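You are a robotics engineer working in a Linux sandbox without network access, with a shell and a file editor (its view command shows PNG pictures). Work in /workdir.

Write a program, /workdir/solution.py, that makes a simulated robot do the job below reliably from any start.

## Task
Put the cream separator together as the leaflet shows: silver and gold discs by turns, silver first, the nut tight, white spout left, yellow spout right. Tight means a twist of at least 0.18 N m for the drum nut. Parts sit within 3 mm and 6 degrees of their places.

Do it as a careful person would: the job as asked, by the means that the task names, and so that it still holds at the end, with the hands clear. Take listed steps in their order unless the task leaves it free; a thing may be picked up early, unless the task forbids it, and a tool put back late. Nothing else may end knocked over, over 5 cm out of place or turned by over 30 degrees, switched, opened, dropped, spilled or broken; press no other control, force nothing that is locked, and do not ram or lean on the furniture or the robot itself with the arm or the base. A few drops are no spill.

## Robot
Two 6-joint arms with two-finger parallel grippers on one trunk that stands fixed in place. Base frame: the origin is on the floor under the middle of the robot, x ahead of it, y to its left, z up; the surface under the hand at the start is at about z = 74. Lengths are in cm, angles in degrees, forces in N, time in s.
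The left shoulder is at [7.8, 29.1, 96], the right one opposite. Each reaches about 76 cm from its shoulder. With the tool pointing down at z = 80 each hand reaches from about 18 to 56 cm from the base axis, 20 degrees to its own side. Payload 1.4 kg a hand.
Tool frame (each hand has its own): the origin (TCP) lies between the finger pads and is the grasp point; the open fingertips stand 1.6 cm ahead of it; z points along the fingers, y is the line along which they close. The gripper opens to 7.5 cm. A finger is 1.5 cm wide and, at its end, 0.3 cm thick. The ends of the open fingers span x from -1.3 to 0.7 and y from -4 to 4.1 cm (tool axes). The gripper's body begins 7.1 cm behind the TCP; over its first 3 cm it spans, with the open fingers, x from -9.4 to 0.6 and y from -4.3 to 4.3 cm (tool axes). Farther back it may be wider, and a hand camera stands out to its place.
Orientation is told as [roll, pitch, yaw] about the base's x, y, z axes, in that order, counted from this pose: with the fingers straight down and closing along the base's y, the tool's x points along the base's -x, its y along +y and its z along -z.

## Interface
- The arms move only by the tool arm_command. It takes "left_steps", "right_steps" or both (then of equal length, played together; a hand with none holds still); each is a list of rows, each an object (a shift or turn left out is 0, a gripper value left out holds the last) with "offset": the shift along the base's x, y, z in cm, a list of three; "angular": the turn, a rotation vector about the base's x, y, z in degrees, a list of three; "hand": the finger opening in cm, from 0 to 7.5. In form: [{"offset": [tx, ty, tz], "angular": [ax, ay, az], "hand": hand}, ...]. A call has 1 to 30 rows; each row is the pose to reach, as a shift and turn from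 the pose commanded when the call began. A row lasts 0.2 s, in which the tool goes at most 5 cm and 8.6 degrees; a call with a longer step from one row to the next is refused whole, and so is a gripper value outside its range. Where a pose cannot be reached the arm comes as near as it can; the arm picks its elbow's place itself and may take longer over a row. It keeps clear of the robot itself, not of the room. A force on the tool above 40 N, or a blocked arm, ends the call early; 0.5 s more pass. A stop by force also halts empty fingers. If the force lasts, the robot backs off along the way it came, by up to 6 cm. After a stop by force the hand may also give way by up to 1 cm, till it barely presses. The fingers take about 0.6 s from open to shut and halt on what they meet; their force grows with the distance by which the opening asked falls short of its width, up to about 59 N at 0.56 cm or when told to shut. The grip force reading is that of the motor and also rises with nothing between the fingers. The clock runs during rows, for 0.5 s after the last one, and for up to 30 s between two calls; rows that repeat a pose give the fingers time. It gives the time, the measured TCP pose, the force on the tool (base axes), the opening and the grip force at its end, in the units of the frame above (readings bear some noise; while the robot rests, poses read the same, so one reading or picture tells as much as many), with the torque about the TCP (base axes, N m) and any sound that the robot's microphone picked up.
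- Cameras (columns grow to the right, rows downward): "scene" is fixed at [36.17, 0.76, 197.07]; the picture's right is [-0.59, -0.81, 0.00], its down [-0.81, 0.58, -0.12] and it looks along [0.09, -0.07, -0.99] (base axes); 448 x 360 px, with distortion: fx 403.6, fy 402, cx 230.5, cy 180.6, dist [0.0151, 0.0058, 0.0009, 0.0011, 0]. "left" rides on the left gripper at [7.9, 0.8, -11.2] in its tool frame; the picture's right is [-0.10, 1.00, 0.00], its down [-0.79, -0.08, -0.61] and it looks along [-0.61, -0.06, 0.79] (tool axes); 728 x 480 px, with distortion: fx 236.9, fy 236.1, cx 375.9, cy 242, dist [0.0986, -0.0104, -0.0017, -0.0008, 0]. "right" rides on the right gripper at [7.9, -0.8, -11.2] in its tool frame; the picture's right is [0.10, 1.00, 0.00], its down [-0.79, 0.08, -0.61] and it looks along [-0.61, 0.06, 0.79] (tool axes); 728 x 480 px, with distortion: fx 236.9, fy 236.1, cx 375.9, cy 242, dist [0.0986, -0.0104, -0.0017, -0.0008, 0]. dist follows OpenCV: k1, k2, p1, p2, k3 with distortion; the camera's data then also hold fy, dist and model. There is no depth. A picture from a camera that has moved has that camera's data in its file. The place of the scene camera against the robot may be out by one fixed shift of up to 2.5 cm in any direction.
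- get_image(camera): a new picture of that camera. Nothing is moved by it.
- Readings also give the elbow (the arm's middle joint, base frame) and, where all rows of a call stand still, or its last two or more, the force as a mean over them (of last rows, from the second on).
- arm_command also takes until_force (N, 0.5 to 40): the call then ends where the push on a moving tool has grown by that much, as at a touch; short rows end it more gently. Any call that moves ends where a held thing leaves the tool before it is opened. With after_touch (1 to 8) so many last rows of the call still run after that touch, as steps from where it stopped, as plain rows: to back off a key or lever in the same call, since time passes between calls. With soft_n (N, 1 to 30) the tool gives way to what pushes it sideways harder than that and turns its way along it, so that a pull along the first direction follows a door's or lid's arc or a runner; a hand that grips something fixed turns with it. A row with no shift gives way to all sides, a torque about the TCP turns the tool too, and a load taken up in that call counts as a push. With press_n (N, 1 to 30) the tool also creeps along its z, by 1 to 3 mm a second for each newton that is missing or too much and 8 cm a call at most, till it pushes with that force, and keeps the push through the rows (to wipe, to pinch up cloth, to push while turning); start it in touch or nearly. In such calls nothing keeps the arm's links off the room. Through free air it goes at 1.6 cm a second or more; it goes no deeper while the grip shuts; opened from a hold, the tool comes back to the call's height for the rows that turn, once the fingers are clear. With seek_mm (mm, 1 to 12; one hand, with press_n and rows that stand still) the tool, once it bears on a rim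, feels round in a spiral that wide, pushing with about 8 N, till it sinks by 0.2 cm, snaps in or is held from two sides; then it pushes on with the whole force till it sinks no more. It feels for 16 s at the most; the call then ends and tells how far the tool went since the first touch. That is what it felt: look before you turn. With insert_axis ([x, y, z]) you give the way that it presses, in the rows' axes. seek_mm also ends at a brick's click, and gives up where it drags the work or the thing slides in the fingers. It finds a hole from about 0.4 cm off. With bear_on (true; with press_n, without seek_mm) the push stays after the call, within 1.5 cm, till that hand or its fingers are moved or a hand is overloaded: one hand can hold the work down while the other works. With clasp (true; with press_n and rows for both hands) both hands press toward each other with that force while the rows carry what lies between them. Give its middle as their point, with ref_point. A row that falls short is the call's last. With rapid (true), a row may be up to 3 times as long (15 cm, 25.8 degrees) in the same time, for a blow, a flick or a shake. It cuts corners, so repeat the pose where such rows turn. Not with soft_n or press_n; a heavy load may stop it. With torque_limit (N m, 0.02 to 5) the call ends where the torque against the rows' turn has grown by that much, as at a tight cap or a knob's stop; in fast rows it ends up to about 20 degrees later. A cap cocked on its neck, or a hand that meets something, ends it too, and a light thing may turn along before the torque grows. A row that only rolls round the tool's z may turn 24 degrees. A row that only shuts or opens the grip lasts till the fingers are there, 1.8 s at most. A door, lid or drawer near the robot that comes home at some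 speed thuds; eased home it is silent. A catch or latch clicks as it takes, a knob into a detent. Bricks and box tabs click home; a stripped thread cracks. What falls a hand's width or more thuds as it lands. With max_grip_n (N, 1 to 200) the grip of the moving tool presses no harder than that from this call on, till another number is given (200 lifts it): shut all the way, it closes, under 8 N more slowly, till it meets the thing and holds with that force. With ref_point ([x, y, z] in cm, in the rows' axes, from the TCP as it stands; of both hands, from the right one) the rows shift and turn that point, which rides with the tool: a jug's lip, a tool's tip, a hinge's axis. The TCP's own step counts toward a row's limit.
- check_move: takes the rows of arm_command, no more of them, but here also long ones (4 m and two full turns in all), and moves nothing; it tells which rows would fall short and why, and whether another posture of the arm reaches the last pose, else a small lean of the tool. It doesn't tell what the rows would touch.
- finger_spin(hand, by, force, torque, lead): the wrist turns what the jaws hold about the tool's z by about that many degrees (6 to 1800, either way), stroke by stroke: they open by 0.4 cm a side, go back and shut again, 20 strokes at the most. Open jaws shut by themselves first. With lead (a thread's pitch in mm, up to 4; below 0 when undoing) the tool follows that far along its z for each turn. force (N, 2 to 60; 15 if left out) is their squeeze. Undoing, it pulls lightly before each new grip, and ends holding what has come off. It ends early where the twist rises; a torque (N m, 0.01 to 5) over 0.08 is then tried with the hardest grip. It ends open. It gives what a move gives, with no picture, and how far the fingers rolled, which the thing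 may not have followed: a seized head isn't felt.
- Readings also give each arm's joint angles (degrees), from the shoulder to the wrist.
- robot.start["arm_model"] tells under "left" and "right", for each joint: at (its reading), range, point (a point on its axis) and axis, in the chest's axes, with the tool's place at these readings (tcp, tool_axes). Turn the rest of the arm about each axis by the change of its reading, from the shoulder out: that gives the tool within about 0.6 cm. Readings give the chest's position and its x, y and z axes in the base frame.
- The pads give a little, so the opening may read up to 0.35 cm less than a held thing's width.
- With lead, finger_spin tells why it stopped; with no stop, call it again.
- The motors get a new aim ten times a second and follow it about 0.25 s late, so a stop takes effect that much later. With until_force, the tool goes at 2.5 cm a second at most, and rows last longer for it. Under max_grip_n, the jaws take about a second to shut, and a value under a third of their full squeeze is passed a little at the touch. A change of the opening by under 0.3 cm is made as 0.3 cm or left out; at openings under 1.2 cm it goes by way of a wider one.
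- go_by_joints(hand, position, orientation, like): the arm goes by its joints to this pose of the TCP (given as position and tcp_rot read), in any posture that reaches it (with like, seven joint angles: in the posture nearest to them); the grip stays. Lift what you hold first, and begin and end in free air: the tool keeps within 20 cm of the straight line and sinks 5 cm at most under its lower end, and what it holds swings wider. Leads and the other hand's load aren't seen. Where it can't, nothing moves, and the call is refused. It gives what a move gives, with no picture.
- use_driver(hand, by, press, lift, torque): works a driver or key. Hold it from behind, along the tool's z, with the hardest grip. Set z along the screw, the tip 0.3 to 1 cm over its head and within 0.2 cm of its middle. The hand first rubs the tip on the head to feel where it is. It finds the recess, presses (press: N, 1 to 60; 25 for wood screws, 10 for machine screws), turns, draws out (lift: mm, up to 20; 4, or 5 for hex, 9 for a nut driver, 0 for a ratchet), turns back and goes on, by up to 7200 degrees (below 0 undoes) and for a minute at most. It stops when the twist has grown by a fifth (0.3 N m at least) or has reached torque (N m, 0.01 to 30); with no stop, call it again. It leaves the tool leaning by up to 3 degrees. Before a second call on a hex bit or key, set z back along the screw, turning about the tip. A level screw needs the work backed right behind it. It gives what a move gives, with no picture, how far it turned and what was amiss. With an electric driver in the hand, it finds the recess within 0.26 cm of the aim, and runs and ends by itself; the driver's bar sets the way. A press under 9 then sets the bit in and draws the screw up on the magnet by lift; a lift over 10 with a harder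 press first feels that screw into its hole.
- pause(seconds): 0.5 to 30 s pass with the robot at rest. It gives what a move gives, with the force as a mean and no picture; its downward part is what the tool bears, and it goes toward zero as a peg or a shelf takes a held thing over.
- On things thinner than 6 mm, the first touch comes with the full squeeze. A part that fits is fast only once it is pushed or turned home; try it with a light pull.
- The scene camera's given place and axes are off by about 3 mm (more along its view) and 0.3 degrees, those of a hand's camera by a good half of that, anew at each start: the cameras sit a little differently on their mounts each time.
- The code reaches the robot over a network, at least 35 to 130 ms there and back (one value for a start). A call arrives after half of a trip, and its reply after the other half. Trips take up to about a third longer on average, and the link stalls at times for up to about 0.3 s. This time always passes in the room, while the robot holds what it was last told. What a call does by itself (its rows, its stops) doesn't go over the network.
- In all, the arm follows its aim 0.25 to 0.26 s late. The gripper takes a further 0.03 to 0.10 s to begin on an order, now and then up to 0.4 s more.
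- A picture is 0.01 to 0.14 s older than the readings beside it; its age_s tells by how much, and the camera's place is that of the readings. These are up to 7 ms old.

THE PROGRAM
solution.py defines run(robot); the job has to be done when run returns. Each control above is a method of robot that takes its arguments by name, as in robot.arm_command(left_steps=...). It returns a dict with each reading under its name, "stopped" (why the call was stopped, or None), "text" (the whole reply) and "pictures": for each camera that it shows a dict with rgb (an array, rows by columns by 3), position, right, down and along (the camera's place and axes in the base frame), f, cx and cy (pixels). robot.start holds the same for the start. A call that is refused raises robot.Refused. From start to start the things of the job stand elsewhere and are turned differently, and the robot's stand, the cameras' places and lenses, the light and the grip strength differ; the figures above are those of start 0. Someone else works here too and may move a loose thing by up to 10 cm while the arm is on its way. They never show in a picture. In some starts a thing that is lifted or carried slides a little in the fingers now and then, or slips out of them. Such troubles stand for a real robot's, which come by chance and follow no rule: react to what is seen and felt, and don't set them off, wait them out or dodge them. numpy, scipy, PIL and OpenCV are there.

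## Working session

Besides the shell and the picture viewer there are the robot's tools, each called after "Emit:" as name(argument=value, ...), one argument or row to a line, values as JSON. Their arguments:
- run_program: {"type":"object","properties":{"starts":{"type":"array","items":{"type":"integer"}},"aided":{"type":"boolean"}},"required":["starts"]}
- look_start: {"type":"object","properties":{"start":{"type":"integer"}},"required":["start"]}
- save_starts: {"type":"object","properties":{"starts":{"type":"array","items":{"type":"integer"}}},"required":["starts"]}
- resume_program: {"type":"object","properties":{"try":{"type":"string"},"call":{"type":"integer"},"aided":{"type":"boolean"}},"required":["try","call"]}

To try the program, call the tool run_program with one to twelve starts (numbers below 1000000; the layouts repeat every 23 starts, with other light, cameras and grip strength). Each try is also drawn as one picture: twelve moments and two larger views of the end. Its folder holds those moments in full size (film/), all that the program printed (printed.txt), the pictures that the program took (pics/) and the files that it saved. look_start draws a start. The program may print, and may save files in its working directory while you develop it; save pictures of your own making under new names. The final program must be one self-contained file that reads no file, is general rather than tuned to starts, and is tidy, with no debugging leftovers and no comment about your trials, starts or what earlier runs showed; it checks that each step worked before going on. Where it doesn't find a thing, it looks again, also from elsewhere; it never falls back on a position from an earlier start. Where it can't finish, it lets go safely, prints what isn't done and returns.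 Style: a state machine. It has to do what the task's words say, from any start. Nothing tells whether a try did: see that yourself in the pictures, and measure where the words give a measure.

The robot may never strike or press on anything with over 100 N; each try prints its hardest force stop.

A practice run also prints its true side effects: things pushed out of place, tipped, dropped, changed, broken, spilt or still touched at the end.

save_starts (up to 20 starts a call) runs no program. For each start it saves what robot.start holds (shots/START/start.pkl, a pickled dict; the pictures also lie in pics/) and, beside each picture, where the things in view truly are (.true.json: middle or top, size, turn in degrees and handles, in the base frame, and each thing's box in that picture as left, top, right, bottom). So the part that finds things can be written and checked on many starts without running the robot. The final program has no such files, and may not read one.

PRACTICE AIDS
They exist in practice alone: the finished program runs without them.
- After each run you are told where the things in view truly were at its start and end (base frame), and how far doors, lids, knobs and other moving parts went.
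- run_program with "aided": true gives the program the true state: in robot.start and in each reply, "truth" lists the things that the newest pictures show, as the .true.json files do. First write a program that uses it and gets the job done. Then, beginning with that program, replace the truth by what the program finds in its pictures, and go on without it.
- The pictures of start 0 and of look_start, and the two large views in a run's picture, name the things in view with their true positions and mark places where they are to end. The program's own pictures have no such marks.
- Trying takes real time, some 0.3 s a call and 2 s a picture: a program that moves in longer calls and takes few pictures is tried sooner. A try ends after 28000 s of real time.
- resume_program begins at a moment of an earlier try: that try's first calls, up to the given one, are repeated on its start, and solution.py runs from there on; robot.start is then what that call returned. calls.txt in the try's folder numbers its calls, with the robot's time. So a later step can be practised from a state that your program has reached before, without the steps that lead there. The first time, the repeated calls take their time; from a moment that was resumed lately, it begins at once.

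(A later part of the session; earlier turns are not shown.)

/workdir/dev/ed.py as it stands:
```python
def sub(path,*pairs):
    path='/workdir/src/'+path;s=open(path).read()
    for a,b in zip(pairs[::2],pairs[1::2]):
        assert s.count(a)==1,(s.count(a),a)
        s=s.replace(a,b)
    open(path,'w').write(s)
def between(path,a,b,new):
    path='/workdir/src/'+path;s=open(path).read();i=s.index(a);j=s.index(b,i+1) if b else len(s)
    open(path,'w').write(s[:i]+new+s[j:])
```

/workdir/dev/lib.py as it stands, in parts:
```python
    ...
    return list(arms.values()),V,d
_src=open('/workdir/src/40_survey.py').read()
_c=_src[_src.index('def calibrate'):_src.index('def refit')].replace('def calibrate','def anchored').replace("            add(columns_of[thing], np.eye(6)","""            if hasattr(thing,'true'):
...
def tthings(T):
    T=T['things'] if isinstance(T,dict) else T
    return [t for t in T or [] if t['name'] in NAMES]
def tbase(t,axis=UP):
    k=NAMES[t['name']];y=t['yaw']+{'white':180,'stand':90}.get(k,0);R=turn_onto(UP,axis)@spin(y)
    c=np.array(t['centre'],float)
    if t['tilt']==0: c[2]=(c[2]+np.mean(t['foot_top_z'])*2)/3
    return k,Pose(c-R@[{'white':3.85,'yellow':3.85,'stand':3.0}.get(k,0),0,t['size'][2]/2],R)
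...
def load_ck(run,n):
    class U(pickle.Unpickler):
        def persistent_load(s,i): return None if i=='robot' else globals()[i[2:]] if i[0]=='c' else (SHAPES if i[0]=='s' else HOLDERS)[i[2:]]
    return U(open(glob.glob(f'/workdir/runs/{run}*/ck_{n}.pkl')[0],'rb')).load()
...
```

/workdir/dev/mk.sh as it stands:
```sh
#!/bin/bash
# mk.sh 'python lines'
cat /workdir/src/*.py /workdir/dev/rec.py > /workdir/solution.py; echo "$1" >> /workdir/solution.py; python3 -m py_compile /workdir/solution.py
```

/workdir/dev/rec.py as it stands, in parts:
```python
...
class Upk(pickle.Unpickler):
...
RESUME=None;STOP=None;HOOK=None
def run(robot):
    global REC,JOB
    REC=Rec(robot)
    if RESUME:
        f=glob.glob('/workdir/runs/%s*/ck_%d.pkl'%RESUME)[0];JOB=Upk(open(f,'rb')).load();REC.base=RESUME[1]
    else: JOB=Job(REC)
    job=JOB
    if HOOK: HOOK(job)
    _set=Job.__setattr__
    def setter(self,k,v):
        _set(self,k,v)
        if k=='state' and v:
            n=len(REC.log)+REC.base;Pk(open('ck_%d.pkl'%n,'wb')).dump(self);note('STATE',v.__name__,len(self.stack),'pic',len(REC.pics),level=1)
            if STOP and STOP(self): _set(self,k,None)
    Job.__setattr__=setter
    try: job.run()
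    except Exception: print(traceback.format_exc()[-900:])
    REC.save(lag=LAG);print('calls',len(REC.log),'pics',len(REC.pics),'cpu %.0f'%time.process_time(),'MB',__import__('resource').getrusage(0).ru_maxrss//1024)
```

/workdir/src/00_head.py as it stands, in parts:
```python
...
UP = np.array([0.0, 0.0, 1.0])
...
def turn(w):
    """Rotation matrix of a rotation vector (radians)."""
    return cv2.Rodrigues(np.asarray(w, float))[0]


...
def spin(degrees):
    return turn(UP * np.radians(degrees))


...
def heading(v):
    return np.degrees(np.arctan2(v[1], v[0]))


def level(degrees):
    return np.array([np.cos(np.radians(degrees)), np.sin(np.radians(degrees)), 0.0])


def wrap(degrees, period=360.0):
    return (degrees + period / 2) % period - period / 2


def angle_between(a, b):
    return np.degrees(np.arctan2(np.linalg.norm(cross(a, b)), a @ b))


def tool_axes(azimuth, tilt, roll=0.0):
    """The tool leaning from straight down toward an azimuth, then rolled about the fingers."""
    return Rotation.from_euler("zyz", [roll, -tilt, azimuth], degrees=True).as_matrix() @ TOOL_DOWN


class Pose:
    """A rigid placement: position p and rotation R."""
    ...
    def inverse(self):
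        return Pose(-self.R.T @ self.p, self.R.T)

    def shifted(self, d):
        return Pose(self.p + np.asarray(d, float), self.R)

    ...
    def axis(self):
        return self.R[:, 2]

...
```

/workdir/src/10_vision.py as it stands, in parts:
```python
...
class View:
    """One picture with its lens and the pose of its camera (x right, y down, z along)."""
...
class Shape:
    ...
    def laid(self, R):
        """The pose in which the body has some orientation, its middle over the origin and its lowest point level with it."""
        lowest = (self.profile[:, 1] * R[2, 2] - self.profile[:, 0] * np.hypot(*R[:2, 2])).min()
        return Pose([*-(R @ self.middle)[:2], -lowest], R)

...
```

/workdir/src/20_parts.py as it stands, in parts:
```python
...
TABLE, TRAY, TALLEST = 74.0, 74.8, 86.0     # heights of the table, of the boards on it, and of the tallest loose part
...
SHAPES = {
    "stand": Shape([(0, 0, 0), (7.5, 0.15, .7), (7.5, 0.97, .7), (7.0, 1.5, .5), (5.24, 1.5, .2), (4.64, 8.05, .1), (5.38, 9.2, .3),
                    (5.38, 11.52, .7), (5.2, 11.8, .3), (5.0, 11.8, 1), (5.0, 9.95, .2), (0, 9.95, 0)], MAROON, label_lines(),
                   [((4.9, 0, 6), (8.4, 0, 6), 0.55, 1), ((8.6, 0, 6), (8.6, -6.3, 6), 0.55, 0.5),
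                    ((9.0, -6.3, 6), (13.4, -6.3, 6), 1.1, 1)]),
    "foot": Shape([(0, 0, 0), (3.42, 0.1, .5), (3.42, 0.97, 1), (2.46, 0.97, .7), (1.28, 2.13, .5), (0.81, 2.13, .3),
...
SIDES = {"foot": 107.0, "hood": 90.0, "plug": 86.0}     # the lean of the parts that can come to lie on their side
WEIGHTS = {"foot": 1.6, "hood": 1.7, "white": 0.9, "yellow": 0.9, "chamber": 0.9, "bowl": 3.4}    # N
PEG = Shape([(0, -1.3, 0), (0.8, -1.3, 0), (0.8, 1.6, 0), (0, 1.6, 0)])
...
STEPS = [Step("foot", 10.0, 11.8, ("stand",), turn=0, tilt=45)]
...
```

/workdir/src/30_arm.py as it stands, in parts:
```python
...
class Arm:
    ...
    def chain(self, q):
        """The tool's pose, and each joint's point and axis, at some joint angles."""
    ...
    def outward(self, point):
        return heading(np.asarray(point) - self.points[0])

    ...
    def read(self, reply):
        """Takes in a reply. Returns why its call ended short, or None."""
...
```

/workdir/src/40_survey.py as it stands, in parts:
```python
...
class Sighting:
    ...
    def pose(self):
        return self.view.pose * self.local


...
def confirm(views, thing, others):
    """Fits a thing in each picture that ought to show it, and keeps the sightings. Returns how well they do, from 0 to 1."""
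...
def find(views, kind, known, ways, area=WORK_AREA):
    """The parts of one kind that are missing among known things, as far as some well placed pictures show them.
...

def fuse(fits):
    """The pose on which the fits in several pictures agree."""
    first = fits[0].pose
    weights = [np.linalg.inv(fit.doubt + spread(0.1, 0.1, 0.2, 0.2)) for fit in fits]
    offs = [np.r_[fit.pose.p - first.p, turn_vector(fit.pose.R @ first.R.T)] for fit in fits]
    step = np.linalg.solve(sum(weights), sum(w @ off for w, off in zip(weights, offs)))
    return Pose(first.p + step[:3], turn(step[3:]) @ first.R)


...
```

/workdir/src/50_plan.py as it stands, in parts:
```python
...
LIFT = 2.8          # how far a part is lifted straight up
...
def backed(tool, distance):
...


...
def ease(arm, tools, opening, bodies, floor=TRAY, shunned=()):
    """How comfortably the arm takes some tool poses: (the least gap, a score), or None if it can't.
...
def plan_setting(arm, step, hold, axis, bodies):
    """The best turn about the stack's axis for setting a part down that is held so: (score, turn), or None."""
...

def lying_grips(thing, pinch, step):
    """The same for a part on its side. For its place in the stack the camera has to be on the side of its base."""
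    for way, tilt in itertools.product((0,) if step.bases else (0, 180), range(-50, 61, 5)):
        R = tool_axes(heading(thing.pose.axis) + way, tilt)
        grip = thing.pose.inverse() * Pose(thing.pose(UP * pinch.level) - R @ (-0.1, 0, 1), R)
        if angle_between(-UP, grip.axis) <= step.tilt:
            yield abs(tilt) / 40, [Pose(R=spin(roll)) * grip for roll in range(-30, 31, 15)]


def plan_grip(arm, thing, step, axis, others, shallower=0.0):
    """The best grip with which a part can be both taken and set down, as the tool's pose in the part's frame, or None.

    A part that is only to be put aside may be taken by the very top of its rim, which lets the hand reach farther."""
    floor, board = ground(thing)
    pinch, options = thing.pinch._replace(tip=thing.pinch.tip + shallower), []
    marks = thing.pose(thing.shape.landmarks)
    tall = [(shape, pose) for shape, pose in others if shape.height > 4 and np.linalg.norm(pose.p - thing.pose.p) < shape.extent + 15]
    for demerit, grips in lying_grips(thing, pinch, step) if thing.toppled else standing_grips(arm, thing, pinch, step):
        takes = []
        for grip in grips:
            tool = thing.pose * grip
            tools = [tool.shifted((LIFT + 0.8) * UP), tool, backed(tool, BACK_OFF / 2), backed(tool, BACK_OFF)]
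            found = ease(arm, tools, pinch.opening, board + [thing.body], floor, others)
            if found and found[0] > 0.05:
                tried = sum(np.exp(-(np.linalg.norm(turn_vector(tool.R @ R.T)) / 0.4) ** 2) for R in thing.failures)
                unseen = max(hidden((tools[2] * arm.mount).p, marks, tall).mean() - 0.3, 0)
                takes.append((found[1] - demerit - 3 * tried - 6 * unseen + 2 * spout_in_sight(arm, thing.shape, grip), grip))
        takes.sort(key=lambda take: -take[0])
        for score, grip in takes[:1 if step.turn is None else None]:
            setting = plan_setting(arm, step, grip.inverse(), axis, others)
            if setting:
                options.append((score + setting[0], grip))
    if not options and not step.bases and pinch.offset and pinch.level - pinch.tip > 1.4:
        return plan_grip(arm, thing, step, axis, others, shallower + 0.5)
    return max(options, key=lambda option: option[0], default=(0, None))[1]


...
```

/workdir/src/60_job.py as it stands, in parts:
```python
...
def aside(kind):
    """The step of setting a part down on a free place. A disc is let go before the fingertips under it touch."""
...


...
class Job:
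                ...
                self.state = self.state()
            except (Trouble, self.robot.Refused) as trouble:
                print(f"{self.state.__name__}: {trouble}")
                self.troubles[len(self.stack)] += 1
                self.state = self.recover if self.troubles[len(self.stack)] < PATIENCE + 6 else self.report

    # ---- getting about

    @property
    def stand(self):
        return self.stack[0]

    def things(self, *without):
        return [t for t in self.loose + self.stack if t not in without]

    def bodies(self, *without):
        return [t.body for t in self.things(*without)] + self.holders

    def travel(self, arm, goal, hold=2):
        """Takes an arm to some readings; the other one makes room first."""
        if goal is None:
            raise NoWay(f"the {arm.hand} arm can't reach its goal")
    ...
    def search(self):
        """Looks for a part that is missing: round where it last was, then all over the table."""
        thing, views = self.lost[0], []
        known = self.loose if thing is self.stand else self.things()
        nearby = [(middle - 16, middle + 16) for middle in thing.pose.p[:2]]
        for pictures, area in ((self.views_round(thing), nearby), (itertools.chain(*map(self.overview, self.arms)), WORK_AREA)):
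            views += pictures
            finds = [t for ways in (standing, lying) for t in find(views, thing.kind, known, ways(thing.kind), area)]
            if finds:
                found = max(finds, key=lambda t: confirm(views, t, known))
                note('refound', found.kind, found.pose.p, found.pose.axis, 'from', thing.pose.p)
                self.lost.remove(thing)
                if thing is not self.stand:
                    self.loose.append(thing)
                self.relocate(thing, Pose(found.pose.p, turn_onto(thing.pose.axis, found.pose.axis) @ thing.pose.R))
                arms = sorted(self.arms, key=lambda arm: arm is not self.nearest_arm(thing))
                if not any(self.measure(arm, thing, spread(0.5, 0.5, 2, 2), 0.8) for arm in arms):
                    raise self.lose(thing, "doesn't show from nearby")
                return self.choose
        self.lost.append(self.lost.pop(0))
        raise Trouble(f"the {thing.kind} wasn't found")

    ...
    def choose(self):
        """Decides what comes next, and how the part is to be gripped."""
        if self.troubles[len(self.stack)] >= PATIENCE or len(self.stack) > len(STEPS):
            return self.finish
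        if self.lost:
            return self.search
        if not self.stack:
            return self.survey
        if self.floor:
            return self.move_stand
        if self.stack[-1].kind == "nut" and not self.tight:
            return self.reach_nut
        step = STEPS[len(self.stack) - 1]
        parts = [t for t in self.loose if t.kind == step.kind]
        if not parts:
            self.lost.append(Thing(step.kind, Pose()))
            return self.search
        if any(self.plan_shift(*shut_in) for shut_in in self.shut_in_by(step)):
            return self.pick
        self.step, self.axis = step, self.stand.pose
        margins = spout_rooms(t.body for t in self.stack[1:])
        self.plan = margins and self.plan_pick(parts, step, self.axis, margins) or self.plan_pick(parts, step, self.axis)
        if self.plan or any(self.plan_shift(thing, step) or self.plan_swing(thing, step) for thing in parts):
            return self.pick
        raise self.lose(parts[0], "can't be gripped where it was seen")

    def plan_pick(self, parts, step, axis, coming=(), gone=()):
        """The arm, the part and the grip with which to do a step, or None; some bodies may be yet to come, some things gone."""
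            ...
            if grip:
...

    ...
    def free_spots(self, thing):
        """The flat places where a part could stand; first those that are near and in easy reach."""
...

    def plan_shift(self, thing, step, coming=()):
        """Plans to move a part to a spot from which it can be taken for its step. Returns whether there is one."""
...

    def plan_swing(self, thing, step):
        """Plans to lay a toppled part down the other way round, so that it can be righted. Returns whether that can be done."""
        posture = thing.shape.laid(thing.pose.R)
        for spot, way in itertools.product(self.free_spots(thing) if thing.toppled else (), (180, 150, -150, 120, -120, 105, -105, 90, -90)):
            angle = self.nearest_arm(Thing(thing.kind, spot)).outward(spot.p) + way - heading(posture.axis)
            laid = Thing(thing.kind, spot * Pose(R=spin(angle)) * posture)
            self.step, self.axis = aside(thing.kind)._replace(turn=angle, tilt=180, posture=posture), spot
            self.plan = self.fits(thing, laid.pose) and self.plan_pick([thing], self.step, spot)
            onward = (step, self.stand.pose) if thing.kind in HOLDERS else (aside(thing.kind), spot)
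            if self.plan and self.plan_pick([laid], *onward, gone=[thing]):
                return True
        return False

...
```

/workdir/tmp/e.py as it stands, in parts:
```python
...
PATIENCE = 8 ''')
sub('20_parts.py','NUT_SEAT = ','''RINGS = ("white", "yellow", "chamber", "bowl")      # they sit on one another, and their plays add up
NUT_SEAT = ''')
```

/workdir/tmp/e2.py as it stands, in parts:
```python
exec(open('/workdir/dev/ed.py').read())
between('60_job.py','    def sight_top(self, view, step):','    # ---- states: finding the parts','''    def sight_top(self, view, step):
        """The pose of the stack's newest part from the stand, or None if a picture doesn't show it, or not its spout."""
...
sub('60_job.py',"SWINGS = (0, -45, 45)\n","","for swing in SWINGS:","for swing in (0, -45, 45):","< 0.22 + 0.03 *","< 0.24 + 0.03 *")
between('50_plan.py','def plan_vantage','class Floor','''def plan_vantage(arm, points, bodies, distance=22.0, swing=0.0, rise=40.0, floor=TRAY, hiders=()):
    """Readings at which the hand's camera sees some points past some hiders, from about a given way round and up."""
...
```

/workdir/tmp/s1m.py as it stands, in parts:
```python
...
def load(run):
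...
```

```bash
cd /workdir; export OMP_NUM_THREADS=1 OPENBLAS_NUM_THREADS=1; grep -h ASIDE runs/05[234]*/log.txt | cut -d' ' -f3-12 | head -30; cat > tmp/t8.py <<'E'
exec(open('/workdir/dev/lib.py').read())
job=load_ck('054_start133',531);t=[x for x in job.loose if x.kind=='hood'][0]
print([s.p for s in job.free_spots(t)])
pinch=t.pinch
for place in((55.4,-5.1),(53,21.6),(45,8)):
  for arm in job.arms:
    t.pose=Pose((*place,81.2),np.diag([1.,-1,-1]))
    print(place,arm.hand,'upturned takes; rows: bearing from outward')
    for b in range(-150,181,30):
        ok=[]
        for tilt in range(-70,71,5):
            R=tool_axes(arm.outward(t.pose.p)+b,tilt);tool=Pose(t.pose(UP*pinch.level)-R@(-.1,0,1),R)
            f=ease(arm,[tool.shifted((LIFT+.8)*UP),tool,backed(tool,3),backed(tool,6)],7.5,[t.body],74,job.bodies(t))
            if f and f[0]>.05: ok.append(tilt)
        if ok: print('   ',b,ok[0],ok[-1])
E
python3 tmp/t8.py
```

```text
nut left [34.33 36.24 74.87] tilt 30.00 ASIDE
bowl right [ 72.31 -49.73  74.7 ] tilt 70.00
float right [ 40.07 -27.6   74.92] tilt 15.00
bowl right [ 73.9  -51.18  74.59] tilt 70.00
float right [ 36.83 -19.87  74.89] tilt 25.00 ASIDE
plug right [ 40.18 -22.64  75.36] tilt 115.83 ASIDE
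float right [ 35.93 -24.49  74.94] tilt 15.00 ASIDE
bowl right [ 70.24 -48.81  74.78] tilt 50.00 ASIDE
float right [ 30.65 -19.57  74.94] tilt 25.00 ASIDE
float right [ 29.67 -21.72  74.91] tilt 15.00 ASIDE
float right [ 35.36 -22.45  74.87] tilt 25.00 ASIDE
bowl right [ 67.29 -49.31  74.75] tilt 55.00 ASIDE
nut left [34.61 35.48 74.68] tilt 20.00 ASIDE
float right [ 39.9  -25.16  74.89] tilt 25.00
bowl right [ 69.1  -51.1   74.76] tilt
float right [ 40.66 -26.67  74.84] tilt 20.00 ASIDE
float right [ 37.62 -14.92  74.95] tilt 25.00 ASIDE
float right [ 38.69 -25.23  74.85] tilt 20.00 ASIDE
bowl right [ 68.97 -56.73  74.86] tilt 65.00 ASIDE
nut left [33.84 35.32 74.74] tilt 25.00 ASIDE
float right [ 37.42 -27.39  74.83] tilt 35.00 ASIDE
bowl right [ 67.56 -54.58  74.81] tilt 50.00 ASIDE
float right [ 35.48 -25.12  74.85] tilt 35.00 ASIDE
bowl right [ 69.34 -46.23  74.89] tilt 50.00 ASIDE
bowl right [ 63.13 -57.15  74.78] tilt 45.00 ASIDE
bowl right [ 62.03 -60.79  74.58] tilt 45.00 ASIDE
float right [ 30.97 -23.37  74.9 ] tilt 25.00
nut left [34.3  36.26 74.86] tilt 20.00 ASIDE
bowl right [ 72.26 -49.66  74.71] tilt 65.00 ASIDE
float right [ 40.08 -27.58  74.92] tilt 15.00 ASIDE
[array([52.37, -6.75, 74.02]), array([31.23, 20.16, 74.93]), array([52.23, 20.77, 74.72]), array([36.61, 28.67, 74.95])]
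(55.4, -5.1) left upturned takes; rows: bearing from outward
    -30 40 60
    0 35 60
(55.4, -5.1) right upturned takes; rows: bearing from outward
    -120 -45 -15
    -60 35 60
    0 25 30
    30 25 40
    60 35 55
    120 -50 -15
(53, 21.6) left upturned takes; rows: bearing from outward
    -120 -50 -30
    -90 -20 40
    -60 5 50
    -30 5 60
    0 5 60
    30 5 60
    60 0 60
    90 -25 35
    120 -35 5
(53, 21.6) right upturned takes; rows: bearing from outward
    0 60 60
(45, 8) left upturned takes; rows: bearing from outward
    -90 -15 35
    -60 -5 60
    -30 0 60
    0 0 60
    30 0 60
    60 -5 20
    90 -40 10
    120 -50 5
(45, 8) right upturned takes; rows: bearing from outward
    -120 -30 -15
    -60 30 60
    -30 25 60
    60 30 45
    120 -50 -15
```

```bash
cd /workdir; export OMP_NUM_THREADS=1 OPENBLAS_NUM_THREADS=1; cat > tmp/e3.py <<'E'
exec(open('/workdir/dev/ed.py').read())
sub('40_survey.py','''    @property
    def lowest(self):''','''    @property
    def upturned(self):
        return self.pose.axis[2] < -0.8

    @property
    def lowest(self):''','''def fuse(fits):''','''def on_its_head(kind):
    """The ways in which a part may stand upside down."""
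    rest = SHAPES[kind].laid(turn(np.pi * level(0)))
    return [[rest.shifted(UP * height) for height in (TRAY, TABLE)]] * (kind in HEADS)


def fuse(fits):''')
sub('20_parts.py','''WEIGHTS = {''','''HEADS = ("hood",)                                       # those that can be righted from their head, by way of their side
WEIGHTS = {''')
between('50_plan.py','def lying_grips','def plan_grip','''def lying_grips(thing, pinch, step):
    """The same for a toppled part. For its place in the stack the camera has to be on the side of its base.

    One that stands on its head is gripped across the way in which it is to be tipped."""
    bearing, rolls = (heading(step.posture.axis), [0]) if thing.upturned else (heading(thing.pose.axis), range(-30, 31, 15))
    for way, tilt in itertools.product((0,) if step.bases else (0, 180), range(-50, 61, 5)):
        R = tool_axes(bearing + way, tilt)
        grip = thing.pose.inverse() * Pose(thing.pose(UP * pinch.level) - R @ (-0.1, 0, 1), R)
        if angle_between(-UP, grip.axis) <= step.tilt:
            yield abs(tilt) / 40, [Pose(R=spin(roll)) * grip for roll in rolls]


''')
sub('60_job.py','for ways in (standing, lying) for t in','for ways in (standing, lying, on_its_head) for t in',
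'any(self.plan_shift(thing, step) or self.plan_swing(thing, step) for thing in parts)','any(self.plan_tip(t) or self.plan_shift(t, step) or self.plan_swing(t, step) for t in parts)',
'''    def plan_swing(self, thing, step):''','''    def plan_tip(self, thing):
        """Plans to lay a part that stands on its head down on its side. Returns whether that can be done."""
        for spot, arm, swing in itertools.product(self.free_spots(thing) if thing.upturned else (), self.arms, (0, -45, 45)):
            posture = thing.shape.laid(turn(np.pi / 2 * level(arm.outward(thing.pose.p) + swing + 90)) @ thing.pose.R)
            self.step, self.axis = aside(thing.kind)._replace(tilt=180, posture=posture), spot
            self.plan = self.plan_pick([thing], self.step, spot)
            if self.plan:
                return True
        return False

    def plan_swing(self, thing, step):''')
E
python3 tmp/e3.py; cat > tmp/t9.py <<'E'
exec(open('/workdir/dev/lib.py').read())
job=load_ck('054_start133',531);t=[x for x in job.loose if x.kind=='hood'][0]
d=pickle.load(open('/workdir/runs/054_start133/data.pkl','rb'))
def V(i):
    p=d['pics'][i];v=View(p['pic'],p['cam'],p['opening']);v.pose=Pose(*p['pose']);return v
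for idx,mid in((range(118,122),(48.3,6.4)),(range(136,140),(53.1,21.9))):
    views=[V(i) for i in idx];known=job.things(t);area=[(m-16,m+16) for m in mid]
    for ways in(standing,lying,on_its_head):
        t0=time.time();F=find(views,'hood',known,ways('hood'),area);print(ways.__name__,[(f.pose.p,f.pose.axis,confirm(views,f,known)) for f in F],time.time()-t0)
step=STEPS[len(job.stack)-1]
for place in((55.4,-5.1,81.2),(53,21.6,82),(45,8,81.2),(62,10,81.2)):
    t.pose=Pose(place,np.diag([1.,-1,-1]))
    for k in range(5):
        t0=time.time()
        job.plan=job.plan_pick([t],step,job.stand.pose)
        if job.plan: print('  to stack',job.plan[0].hand);break
        how=job.plan_tip(t) and 'tip' or job.plan_shift(t,step) and 'shift' or job.plan_swing(t,step) and 'swing'
        if not how: print('  stuck',time.time()-t0);break
        arm,_,g=job.plan;s=plan_setting(arm,job.step,g.inverse(),job.axis,job.bodies(t));a=(t.pose*g).axis
        t.pose=job.axis*Pose(R=spin(s[1]))*job.step.posture
        print(place,how,arm.hand,a,'->',t.pose.p,t.pose.axis,(t.pose*g).axis,'%.0f s'%(time.time()-t0))
E
python3 tmp/t9.py
```

```text
standing [(array([55.76, -5.02, 76.05]), array([0.02, 0.  , 1.  ]), np.float64(0.5516648108772725))] 1.295644998550415
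lying [] 31.403827905654907
on_its_head [(array([55.43, -4.9 , 81.29]), array([-0., -0., -1.]), np.float64(0.7002251704367858))] 1.531165361404419
standing [] 2.4090278148651123
lying [] 39.73964762687683
on_its_head [(array([53.22, 21.64, 81.93]), array([ 0.  , -0.01, -1.  ]), np.float64(0.6321670098135127))] 1.3822546005249023
(55.4, -5.1, 81.2) tip right [ 0.52 -0.37 -0.77] -> [49.4  -8.79 77.31] [ 0.82  0.57 -0.  ] [ 0.63  0.44 -0.64] 1 s
(55.4, -5.1, 81.2) swing right [ 0.36 -0.06 -0.93] -> [33.48 17.35 78.22] [-0.63  0.78 -0.  ] [ 0.03  0.36 -0.93] 11 s
(55.4, -5.1, 81.2) shift left [ 0.3  -0.67 -0.68] -> [31.23 20.16 74.93] [0. 0. 1.] [-0.54 -0.46 -0.71] 2 s
  to stack left
(53, 21.6, 82) tip left [ 0.81 -0.14 -0.57] -> [50.99 17.39 78.01] [ 0.34  0.94 -0.  ] [ 0.2   0.54 -0.82] 0 s
(53, 21.6, 82) shift left [ 0.   -0.61 -0.79] -> [52.23 20.77 74.72] [0. 0. 1.] [ 0.79 -0.21 -0.57] 2 s
  to stack left
(45, 8, 81.2) tip left [ 0.71 -0.4  -0.57] -> [51.03 17.37 78.01] [ 0.33  0.94 -0.  ] [ 0.19  0.54 -0.82] 0 s
(45, 8, 81.2) shift left [ 0.01 -0.61 -0.79] -> [52.23 20.77 74.72] [0. 0. 1.] [ 0.79 -0.22 -0.57] 2 s
  to stack left
(62, 10, 81.2) tip left [ 0.77 -0.28 -0.57] -> [51.02 17.38 78.01] [ 0.34  0.94 -0.  ] [ 0.19  0.54 -0.82] 0 s
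(62, 10, 81.2) shift left [ 0.01 -0.61 -0.79] -> [52.23 20.77 74.72] [0. 0. 1.] [ 0.79 -0.22 -0.57] 2 s
  to stack left
```

```bash
cd /workdir; python3 - <<'E'
s=open('dev/rec.py').read()
s=s.replace("""        f=glob.glob('/workdir/runs/%s*/ck_%d.pkl'%RESUME)[0];JOB=Upk(open(f,'rb')).load();REC.base=RESUME[1]
""","""        opts=[(Upk(open(glob.glob('/workdir/runs/%s*/ck_%d.pkl'%r)[0],'rb')).load(),r[1]) for r in (RESUME if isinstance(RESUME,list) else [RESUME])]
        JOB,REC.base=min(opts,key=lambda o:sum(np.linalg.norm(a.chain(a.q)[0].p-robot.start[a.hand+'_position']) for a in o[0].arms));del opts
""")
open('dev/rec.py','w').write(s)
E
dev/mk.sh "RESUME=[('054_start133',517),('054_start131',825)]
STOP=lambda j:j.state==j.choose and len(j.stack)==(13 if REC.base==517 else 16)"
```

```text
(no output)
```

Emit:
resume_program(
  try="054_start133",
  call=517,
  aided=true,
)

```text
start 133: the program ran to its end; ended at 1150 s after 177 calls; force stops 0; side effects: none; picture: runs/055_start133/film.png
truly, at the start (base frame, cm): cream separator stand middle [53.0, -3.7, 79.9], turned -11.0 degrees; drum foot middle [31.3, 20.1, 79.6], turned -23.0 degrees; silver cone disc middle [48.8, 39.9, 76.9], turned -106.0 degrees; gold cone disc middle [42.7, 50.6, 76.9], turned -106.0 degrees; silver cone disc middle [59.8, 16.8, 76.9], turned -106.0 degrees; gold cone disc middle [57.1, 37.5, 76.9], turned -106.0 degrees; silver cone disc middle [59.5, 45.9, 76.9], turned -106.0 degrees; gold cone disc middle [46.4, 31.5, 76.9], turned -106.0 degrees; silver cone disc middle [62.2, 25.5, 76.9], turned -106.0 degrees; gold cone disc middle [51.1, 48.3, 76.9], turned -106.0 degrees; silver cone disc middle [54.8, 29.2, 76.9], turned -106.0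 degrees; blue neck disc middle [36.7, 28.6, 76.2], turned -21.0 degrees; drum hood middle [52.3, 20.7, 78.4], turned 81.0 degrees; white milk spout middle [33.5, -44.2, 77.6], turned -90.0 degrees; yellow cream spout middle [45.5, -27.3, 77.1], turned -90.0 degrees; float chamber middle [62.7, -26.2, 76.8], turned -92.0 degrees
truly, at the end (base frame, cm): cream separator stand middle [37.5, -6.2, 79.9], turned -90.0 degrees; drum foot middle [34.5, -6.2, 88.8], turned -90.0 degrees; drum hood middle [34.6, -6.2, 88.6], turned -16.0 degrees; white milk spout middle [33.5, -44.2, 77.6], turned -90.0 degrees; yellow cream spout middle [45.5, -27.3, 77.1], turned -90.0 degrees; float chamber middle [62.7, -26.2, 76.8], turned -92.0 degrees; red float middle [29.8, -21.6, 76.1], turned -105.0 degrees; milk tank middle [53.1, -49.5, 79.0], turned 124.0 degrees; milk stopper middle [34.0, -30.0, 80.2], turned -90.0 degrees; drum nut middle [35.9, 42.2, 75.5], turned -69.0 degrees; spout drying board middle [47.0, -36.0, 75.6], turned -90.0 degrees; disc drying board middle [50.9, 33.3, 76.1], turned -106.0 degrees
refound hood [55.34 -4.92 81.37] [-0.   -0.01 -1.  ] from [48.31  6.37 88.28]
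pick: the right arm was stopped: stopped in row 6 (right hand): the held thing left the tool; the commanded pose is now the measured one
refound hood [ 54.92 -10.37  77.34] [-0.43  0.9   0.  ] from [ 53.88 -10.23  81.48]
calls 177 pics 39 cpu 94 MB 154
```

Emit:
resume_program(
  try="054_start131",
  call=825,
  aided=true,
)

```text
start 131: the program ran to its end; ended at 1636 s after 79 calls; force stops 0; side effects: none; picture: runs/056_start131/film.png
truly, at the start (base frame, cm): cream separator stand middle [56.6, -3.1, 79.9], turned -88.0 degrees; drum foot middle [34.4, 16.0, 79.6], turned 17.0 degrees; silver cone disc middle [46.3, 37.1, 76.9], turned -102.0 degrees; gold cone disc middle [39.5, 47.4, 76.9], turned -102.0 degrees; silver cone disc middle [58.8, 14.8, 76.9], turned -102.0 degrees; gold cone disc middle [54.8, 35.3, 76.9], turned -102.0 degrees; silver cone disc middle [56.5, 43.9, 76.9], turned -102.0 degrees; gold cone disc middle [44.5, 28.6, 76.9], turned -102.0 degrees; silver cone disc middle [60.6, 23.6, 76.9], turned -102.0 degrees; gold cone disc middle [48.0, 45.6, 76.9], turned -102.0 degrees; silver cone disc middle [53.0, 26.8, 76.9], turned -102.0 degrees; blue neck disc middle [30.7, 30.8, 76.1], turned -2.0 degrees; drum hood middle [49.7, 17.4, 78.4], turned 123.0 degrees; white milk spout middle [30.1, -50.2, 77.6], turned 92.0 degrees; yellow cream spout middle [46.1, -27.6, 77.1], turned -93.0 degrees; float chamber middle [61.1, -28.5, 76.8], turned -173.0 degrees
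truly, at the end (base frame, cm): cream separator stand middle [37.4, -5.7, 79.9], turned -87.0 degrees; drum foot middle [34.4, -5.9, 88.8], turned 2.0 degrees; silver cone disc middle [34.4, -5.9, 85.9], turned -168.0 degrees; gold cone disc middle [34.4, -5.9, 86.3], turned -177.0 degrees; silver cone disc middle [34.4, -5.9, 88.3], turned -129.0 degrees; gold cone disc middle [34.4, -5.9, 88.7], turned -167.0 degrees; silver cone disc middle [34.4, -5.9, 87.5], turned -176.0 degrees; gold cone disc middle [34.4, -5.9, 87.1], turned -150.0 degrees; gold cone disc middle [34.4, -5.9, 87.9], turned -176.0 degrees; blue neck disc middle [34.4, -5.8, 90.1], turned -129.0 degrees; drum hood middle [34.4, -5.9, 88.6], turned 118.0 degrees; white milk spout middle [34.2, -2.0, 87.8], turned -87.0 degrees; yellow cream spout middle [34.7, -9.6, 92.2], turned -87.0 degrees; float chamber middle [61.1, -28.5, 76.8], turned -173.0 degrees; red float middle [54.0, -3.1, 75.3], turned -9.0 degrees; milk tank middle [61.0, -51.5, 79.0], turned 175.0 degrees
check: the white doesn't sit right
calls 79 pics 22 cpu 27 MB 133
```

```bash
cd /workdir; export OMP_NUM_THREADS=1 OPENBLAS_NUM_THREADS=1; grep -v -E "^\S+   " runs/055_start133/log.txt | grep -v STATE | cut -c1-140; cat > tmp/t10.py <<'E'
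exec(open('/workdir/dev/lib.py').read())
N=0
for r in sorted(glob.glob('/workdir/runs/05[1234]*/data.pkl')):
    d=pickle.load(open(r,'rb'));last={};out=[]
    for i,p in enumerate(d['pics']):
        for t in tthings(p['truth']):
            k,P=tbase(t)
            if k in('white','yellow','chamber') and P.p[2]>84 and not(p['held'] and p['held'][0]==k and p['state'] not in('centre',)):
                if k in last and abs(wrap(P.yaw-last[k]))>1.5: out.append('%s %d %s n%d %+.0f'%(k,i,p['state'],p['n'],wrap(P.yaw-last[k])))
                last[k]=P.yaw
    N+=1
    if out: print(r.split('/')[3],out)
print(N)
E
python3 tmp/t10.py
```

```text
526 refound hood [55.34 -4.92 81.37] [-0.   -0.01 -1.  ] from [48.31  6.37 88.28]
531 pick hood right [55.36 -5.12 81.13] tilt 139.26 ASIDE
565 pick hood right [48.91 -9.35 77.33] tilt 99.11 ASIDE
599 pick hood right [53.93 -9.77 77.25] tilt 53.92 ASIDE
621 refound hood [ 54.92 -10.37  77.34] [-0.43  0.9   0.  ] from [ 53.88 -10.23  81.48]
625 pick hood right [ 54.97 -10.22  77.3 ] tilt 53.97 ASIDE
660 pick hood right [52.4  -6.74 74.05] tilt 15.00 
690 lowered hood [ 0.05 -0.02  0.04] proud 0.05 lean 0.2 [ 0.6 -1.5  7.9]
694 placed hood [ 0.02 -0.04  0.1 ] lean 0.6 off 0.0
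054_start131 ['white 173 check n15 +94']
35
```

```bash
cd /workdir; rm -f runs/054_start13{1,3,7}/ck_[2-7]??.pkl runs/05[56]*/ck_*.pkl; dev/mk.sh ""
```

```text
(no output)
```

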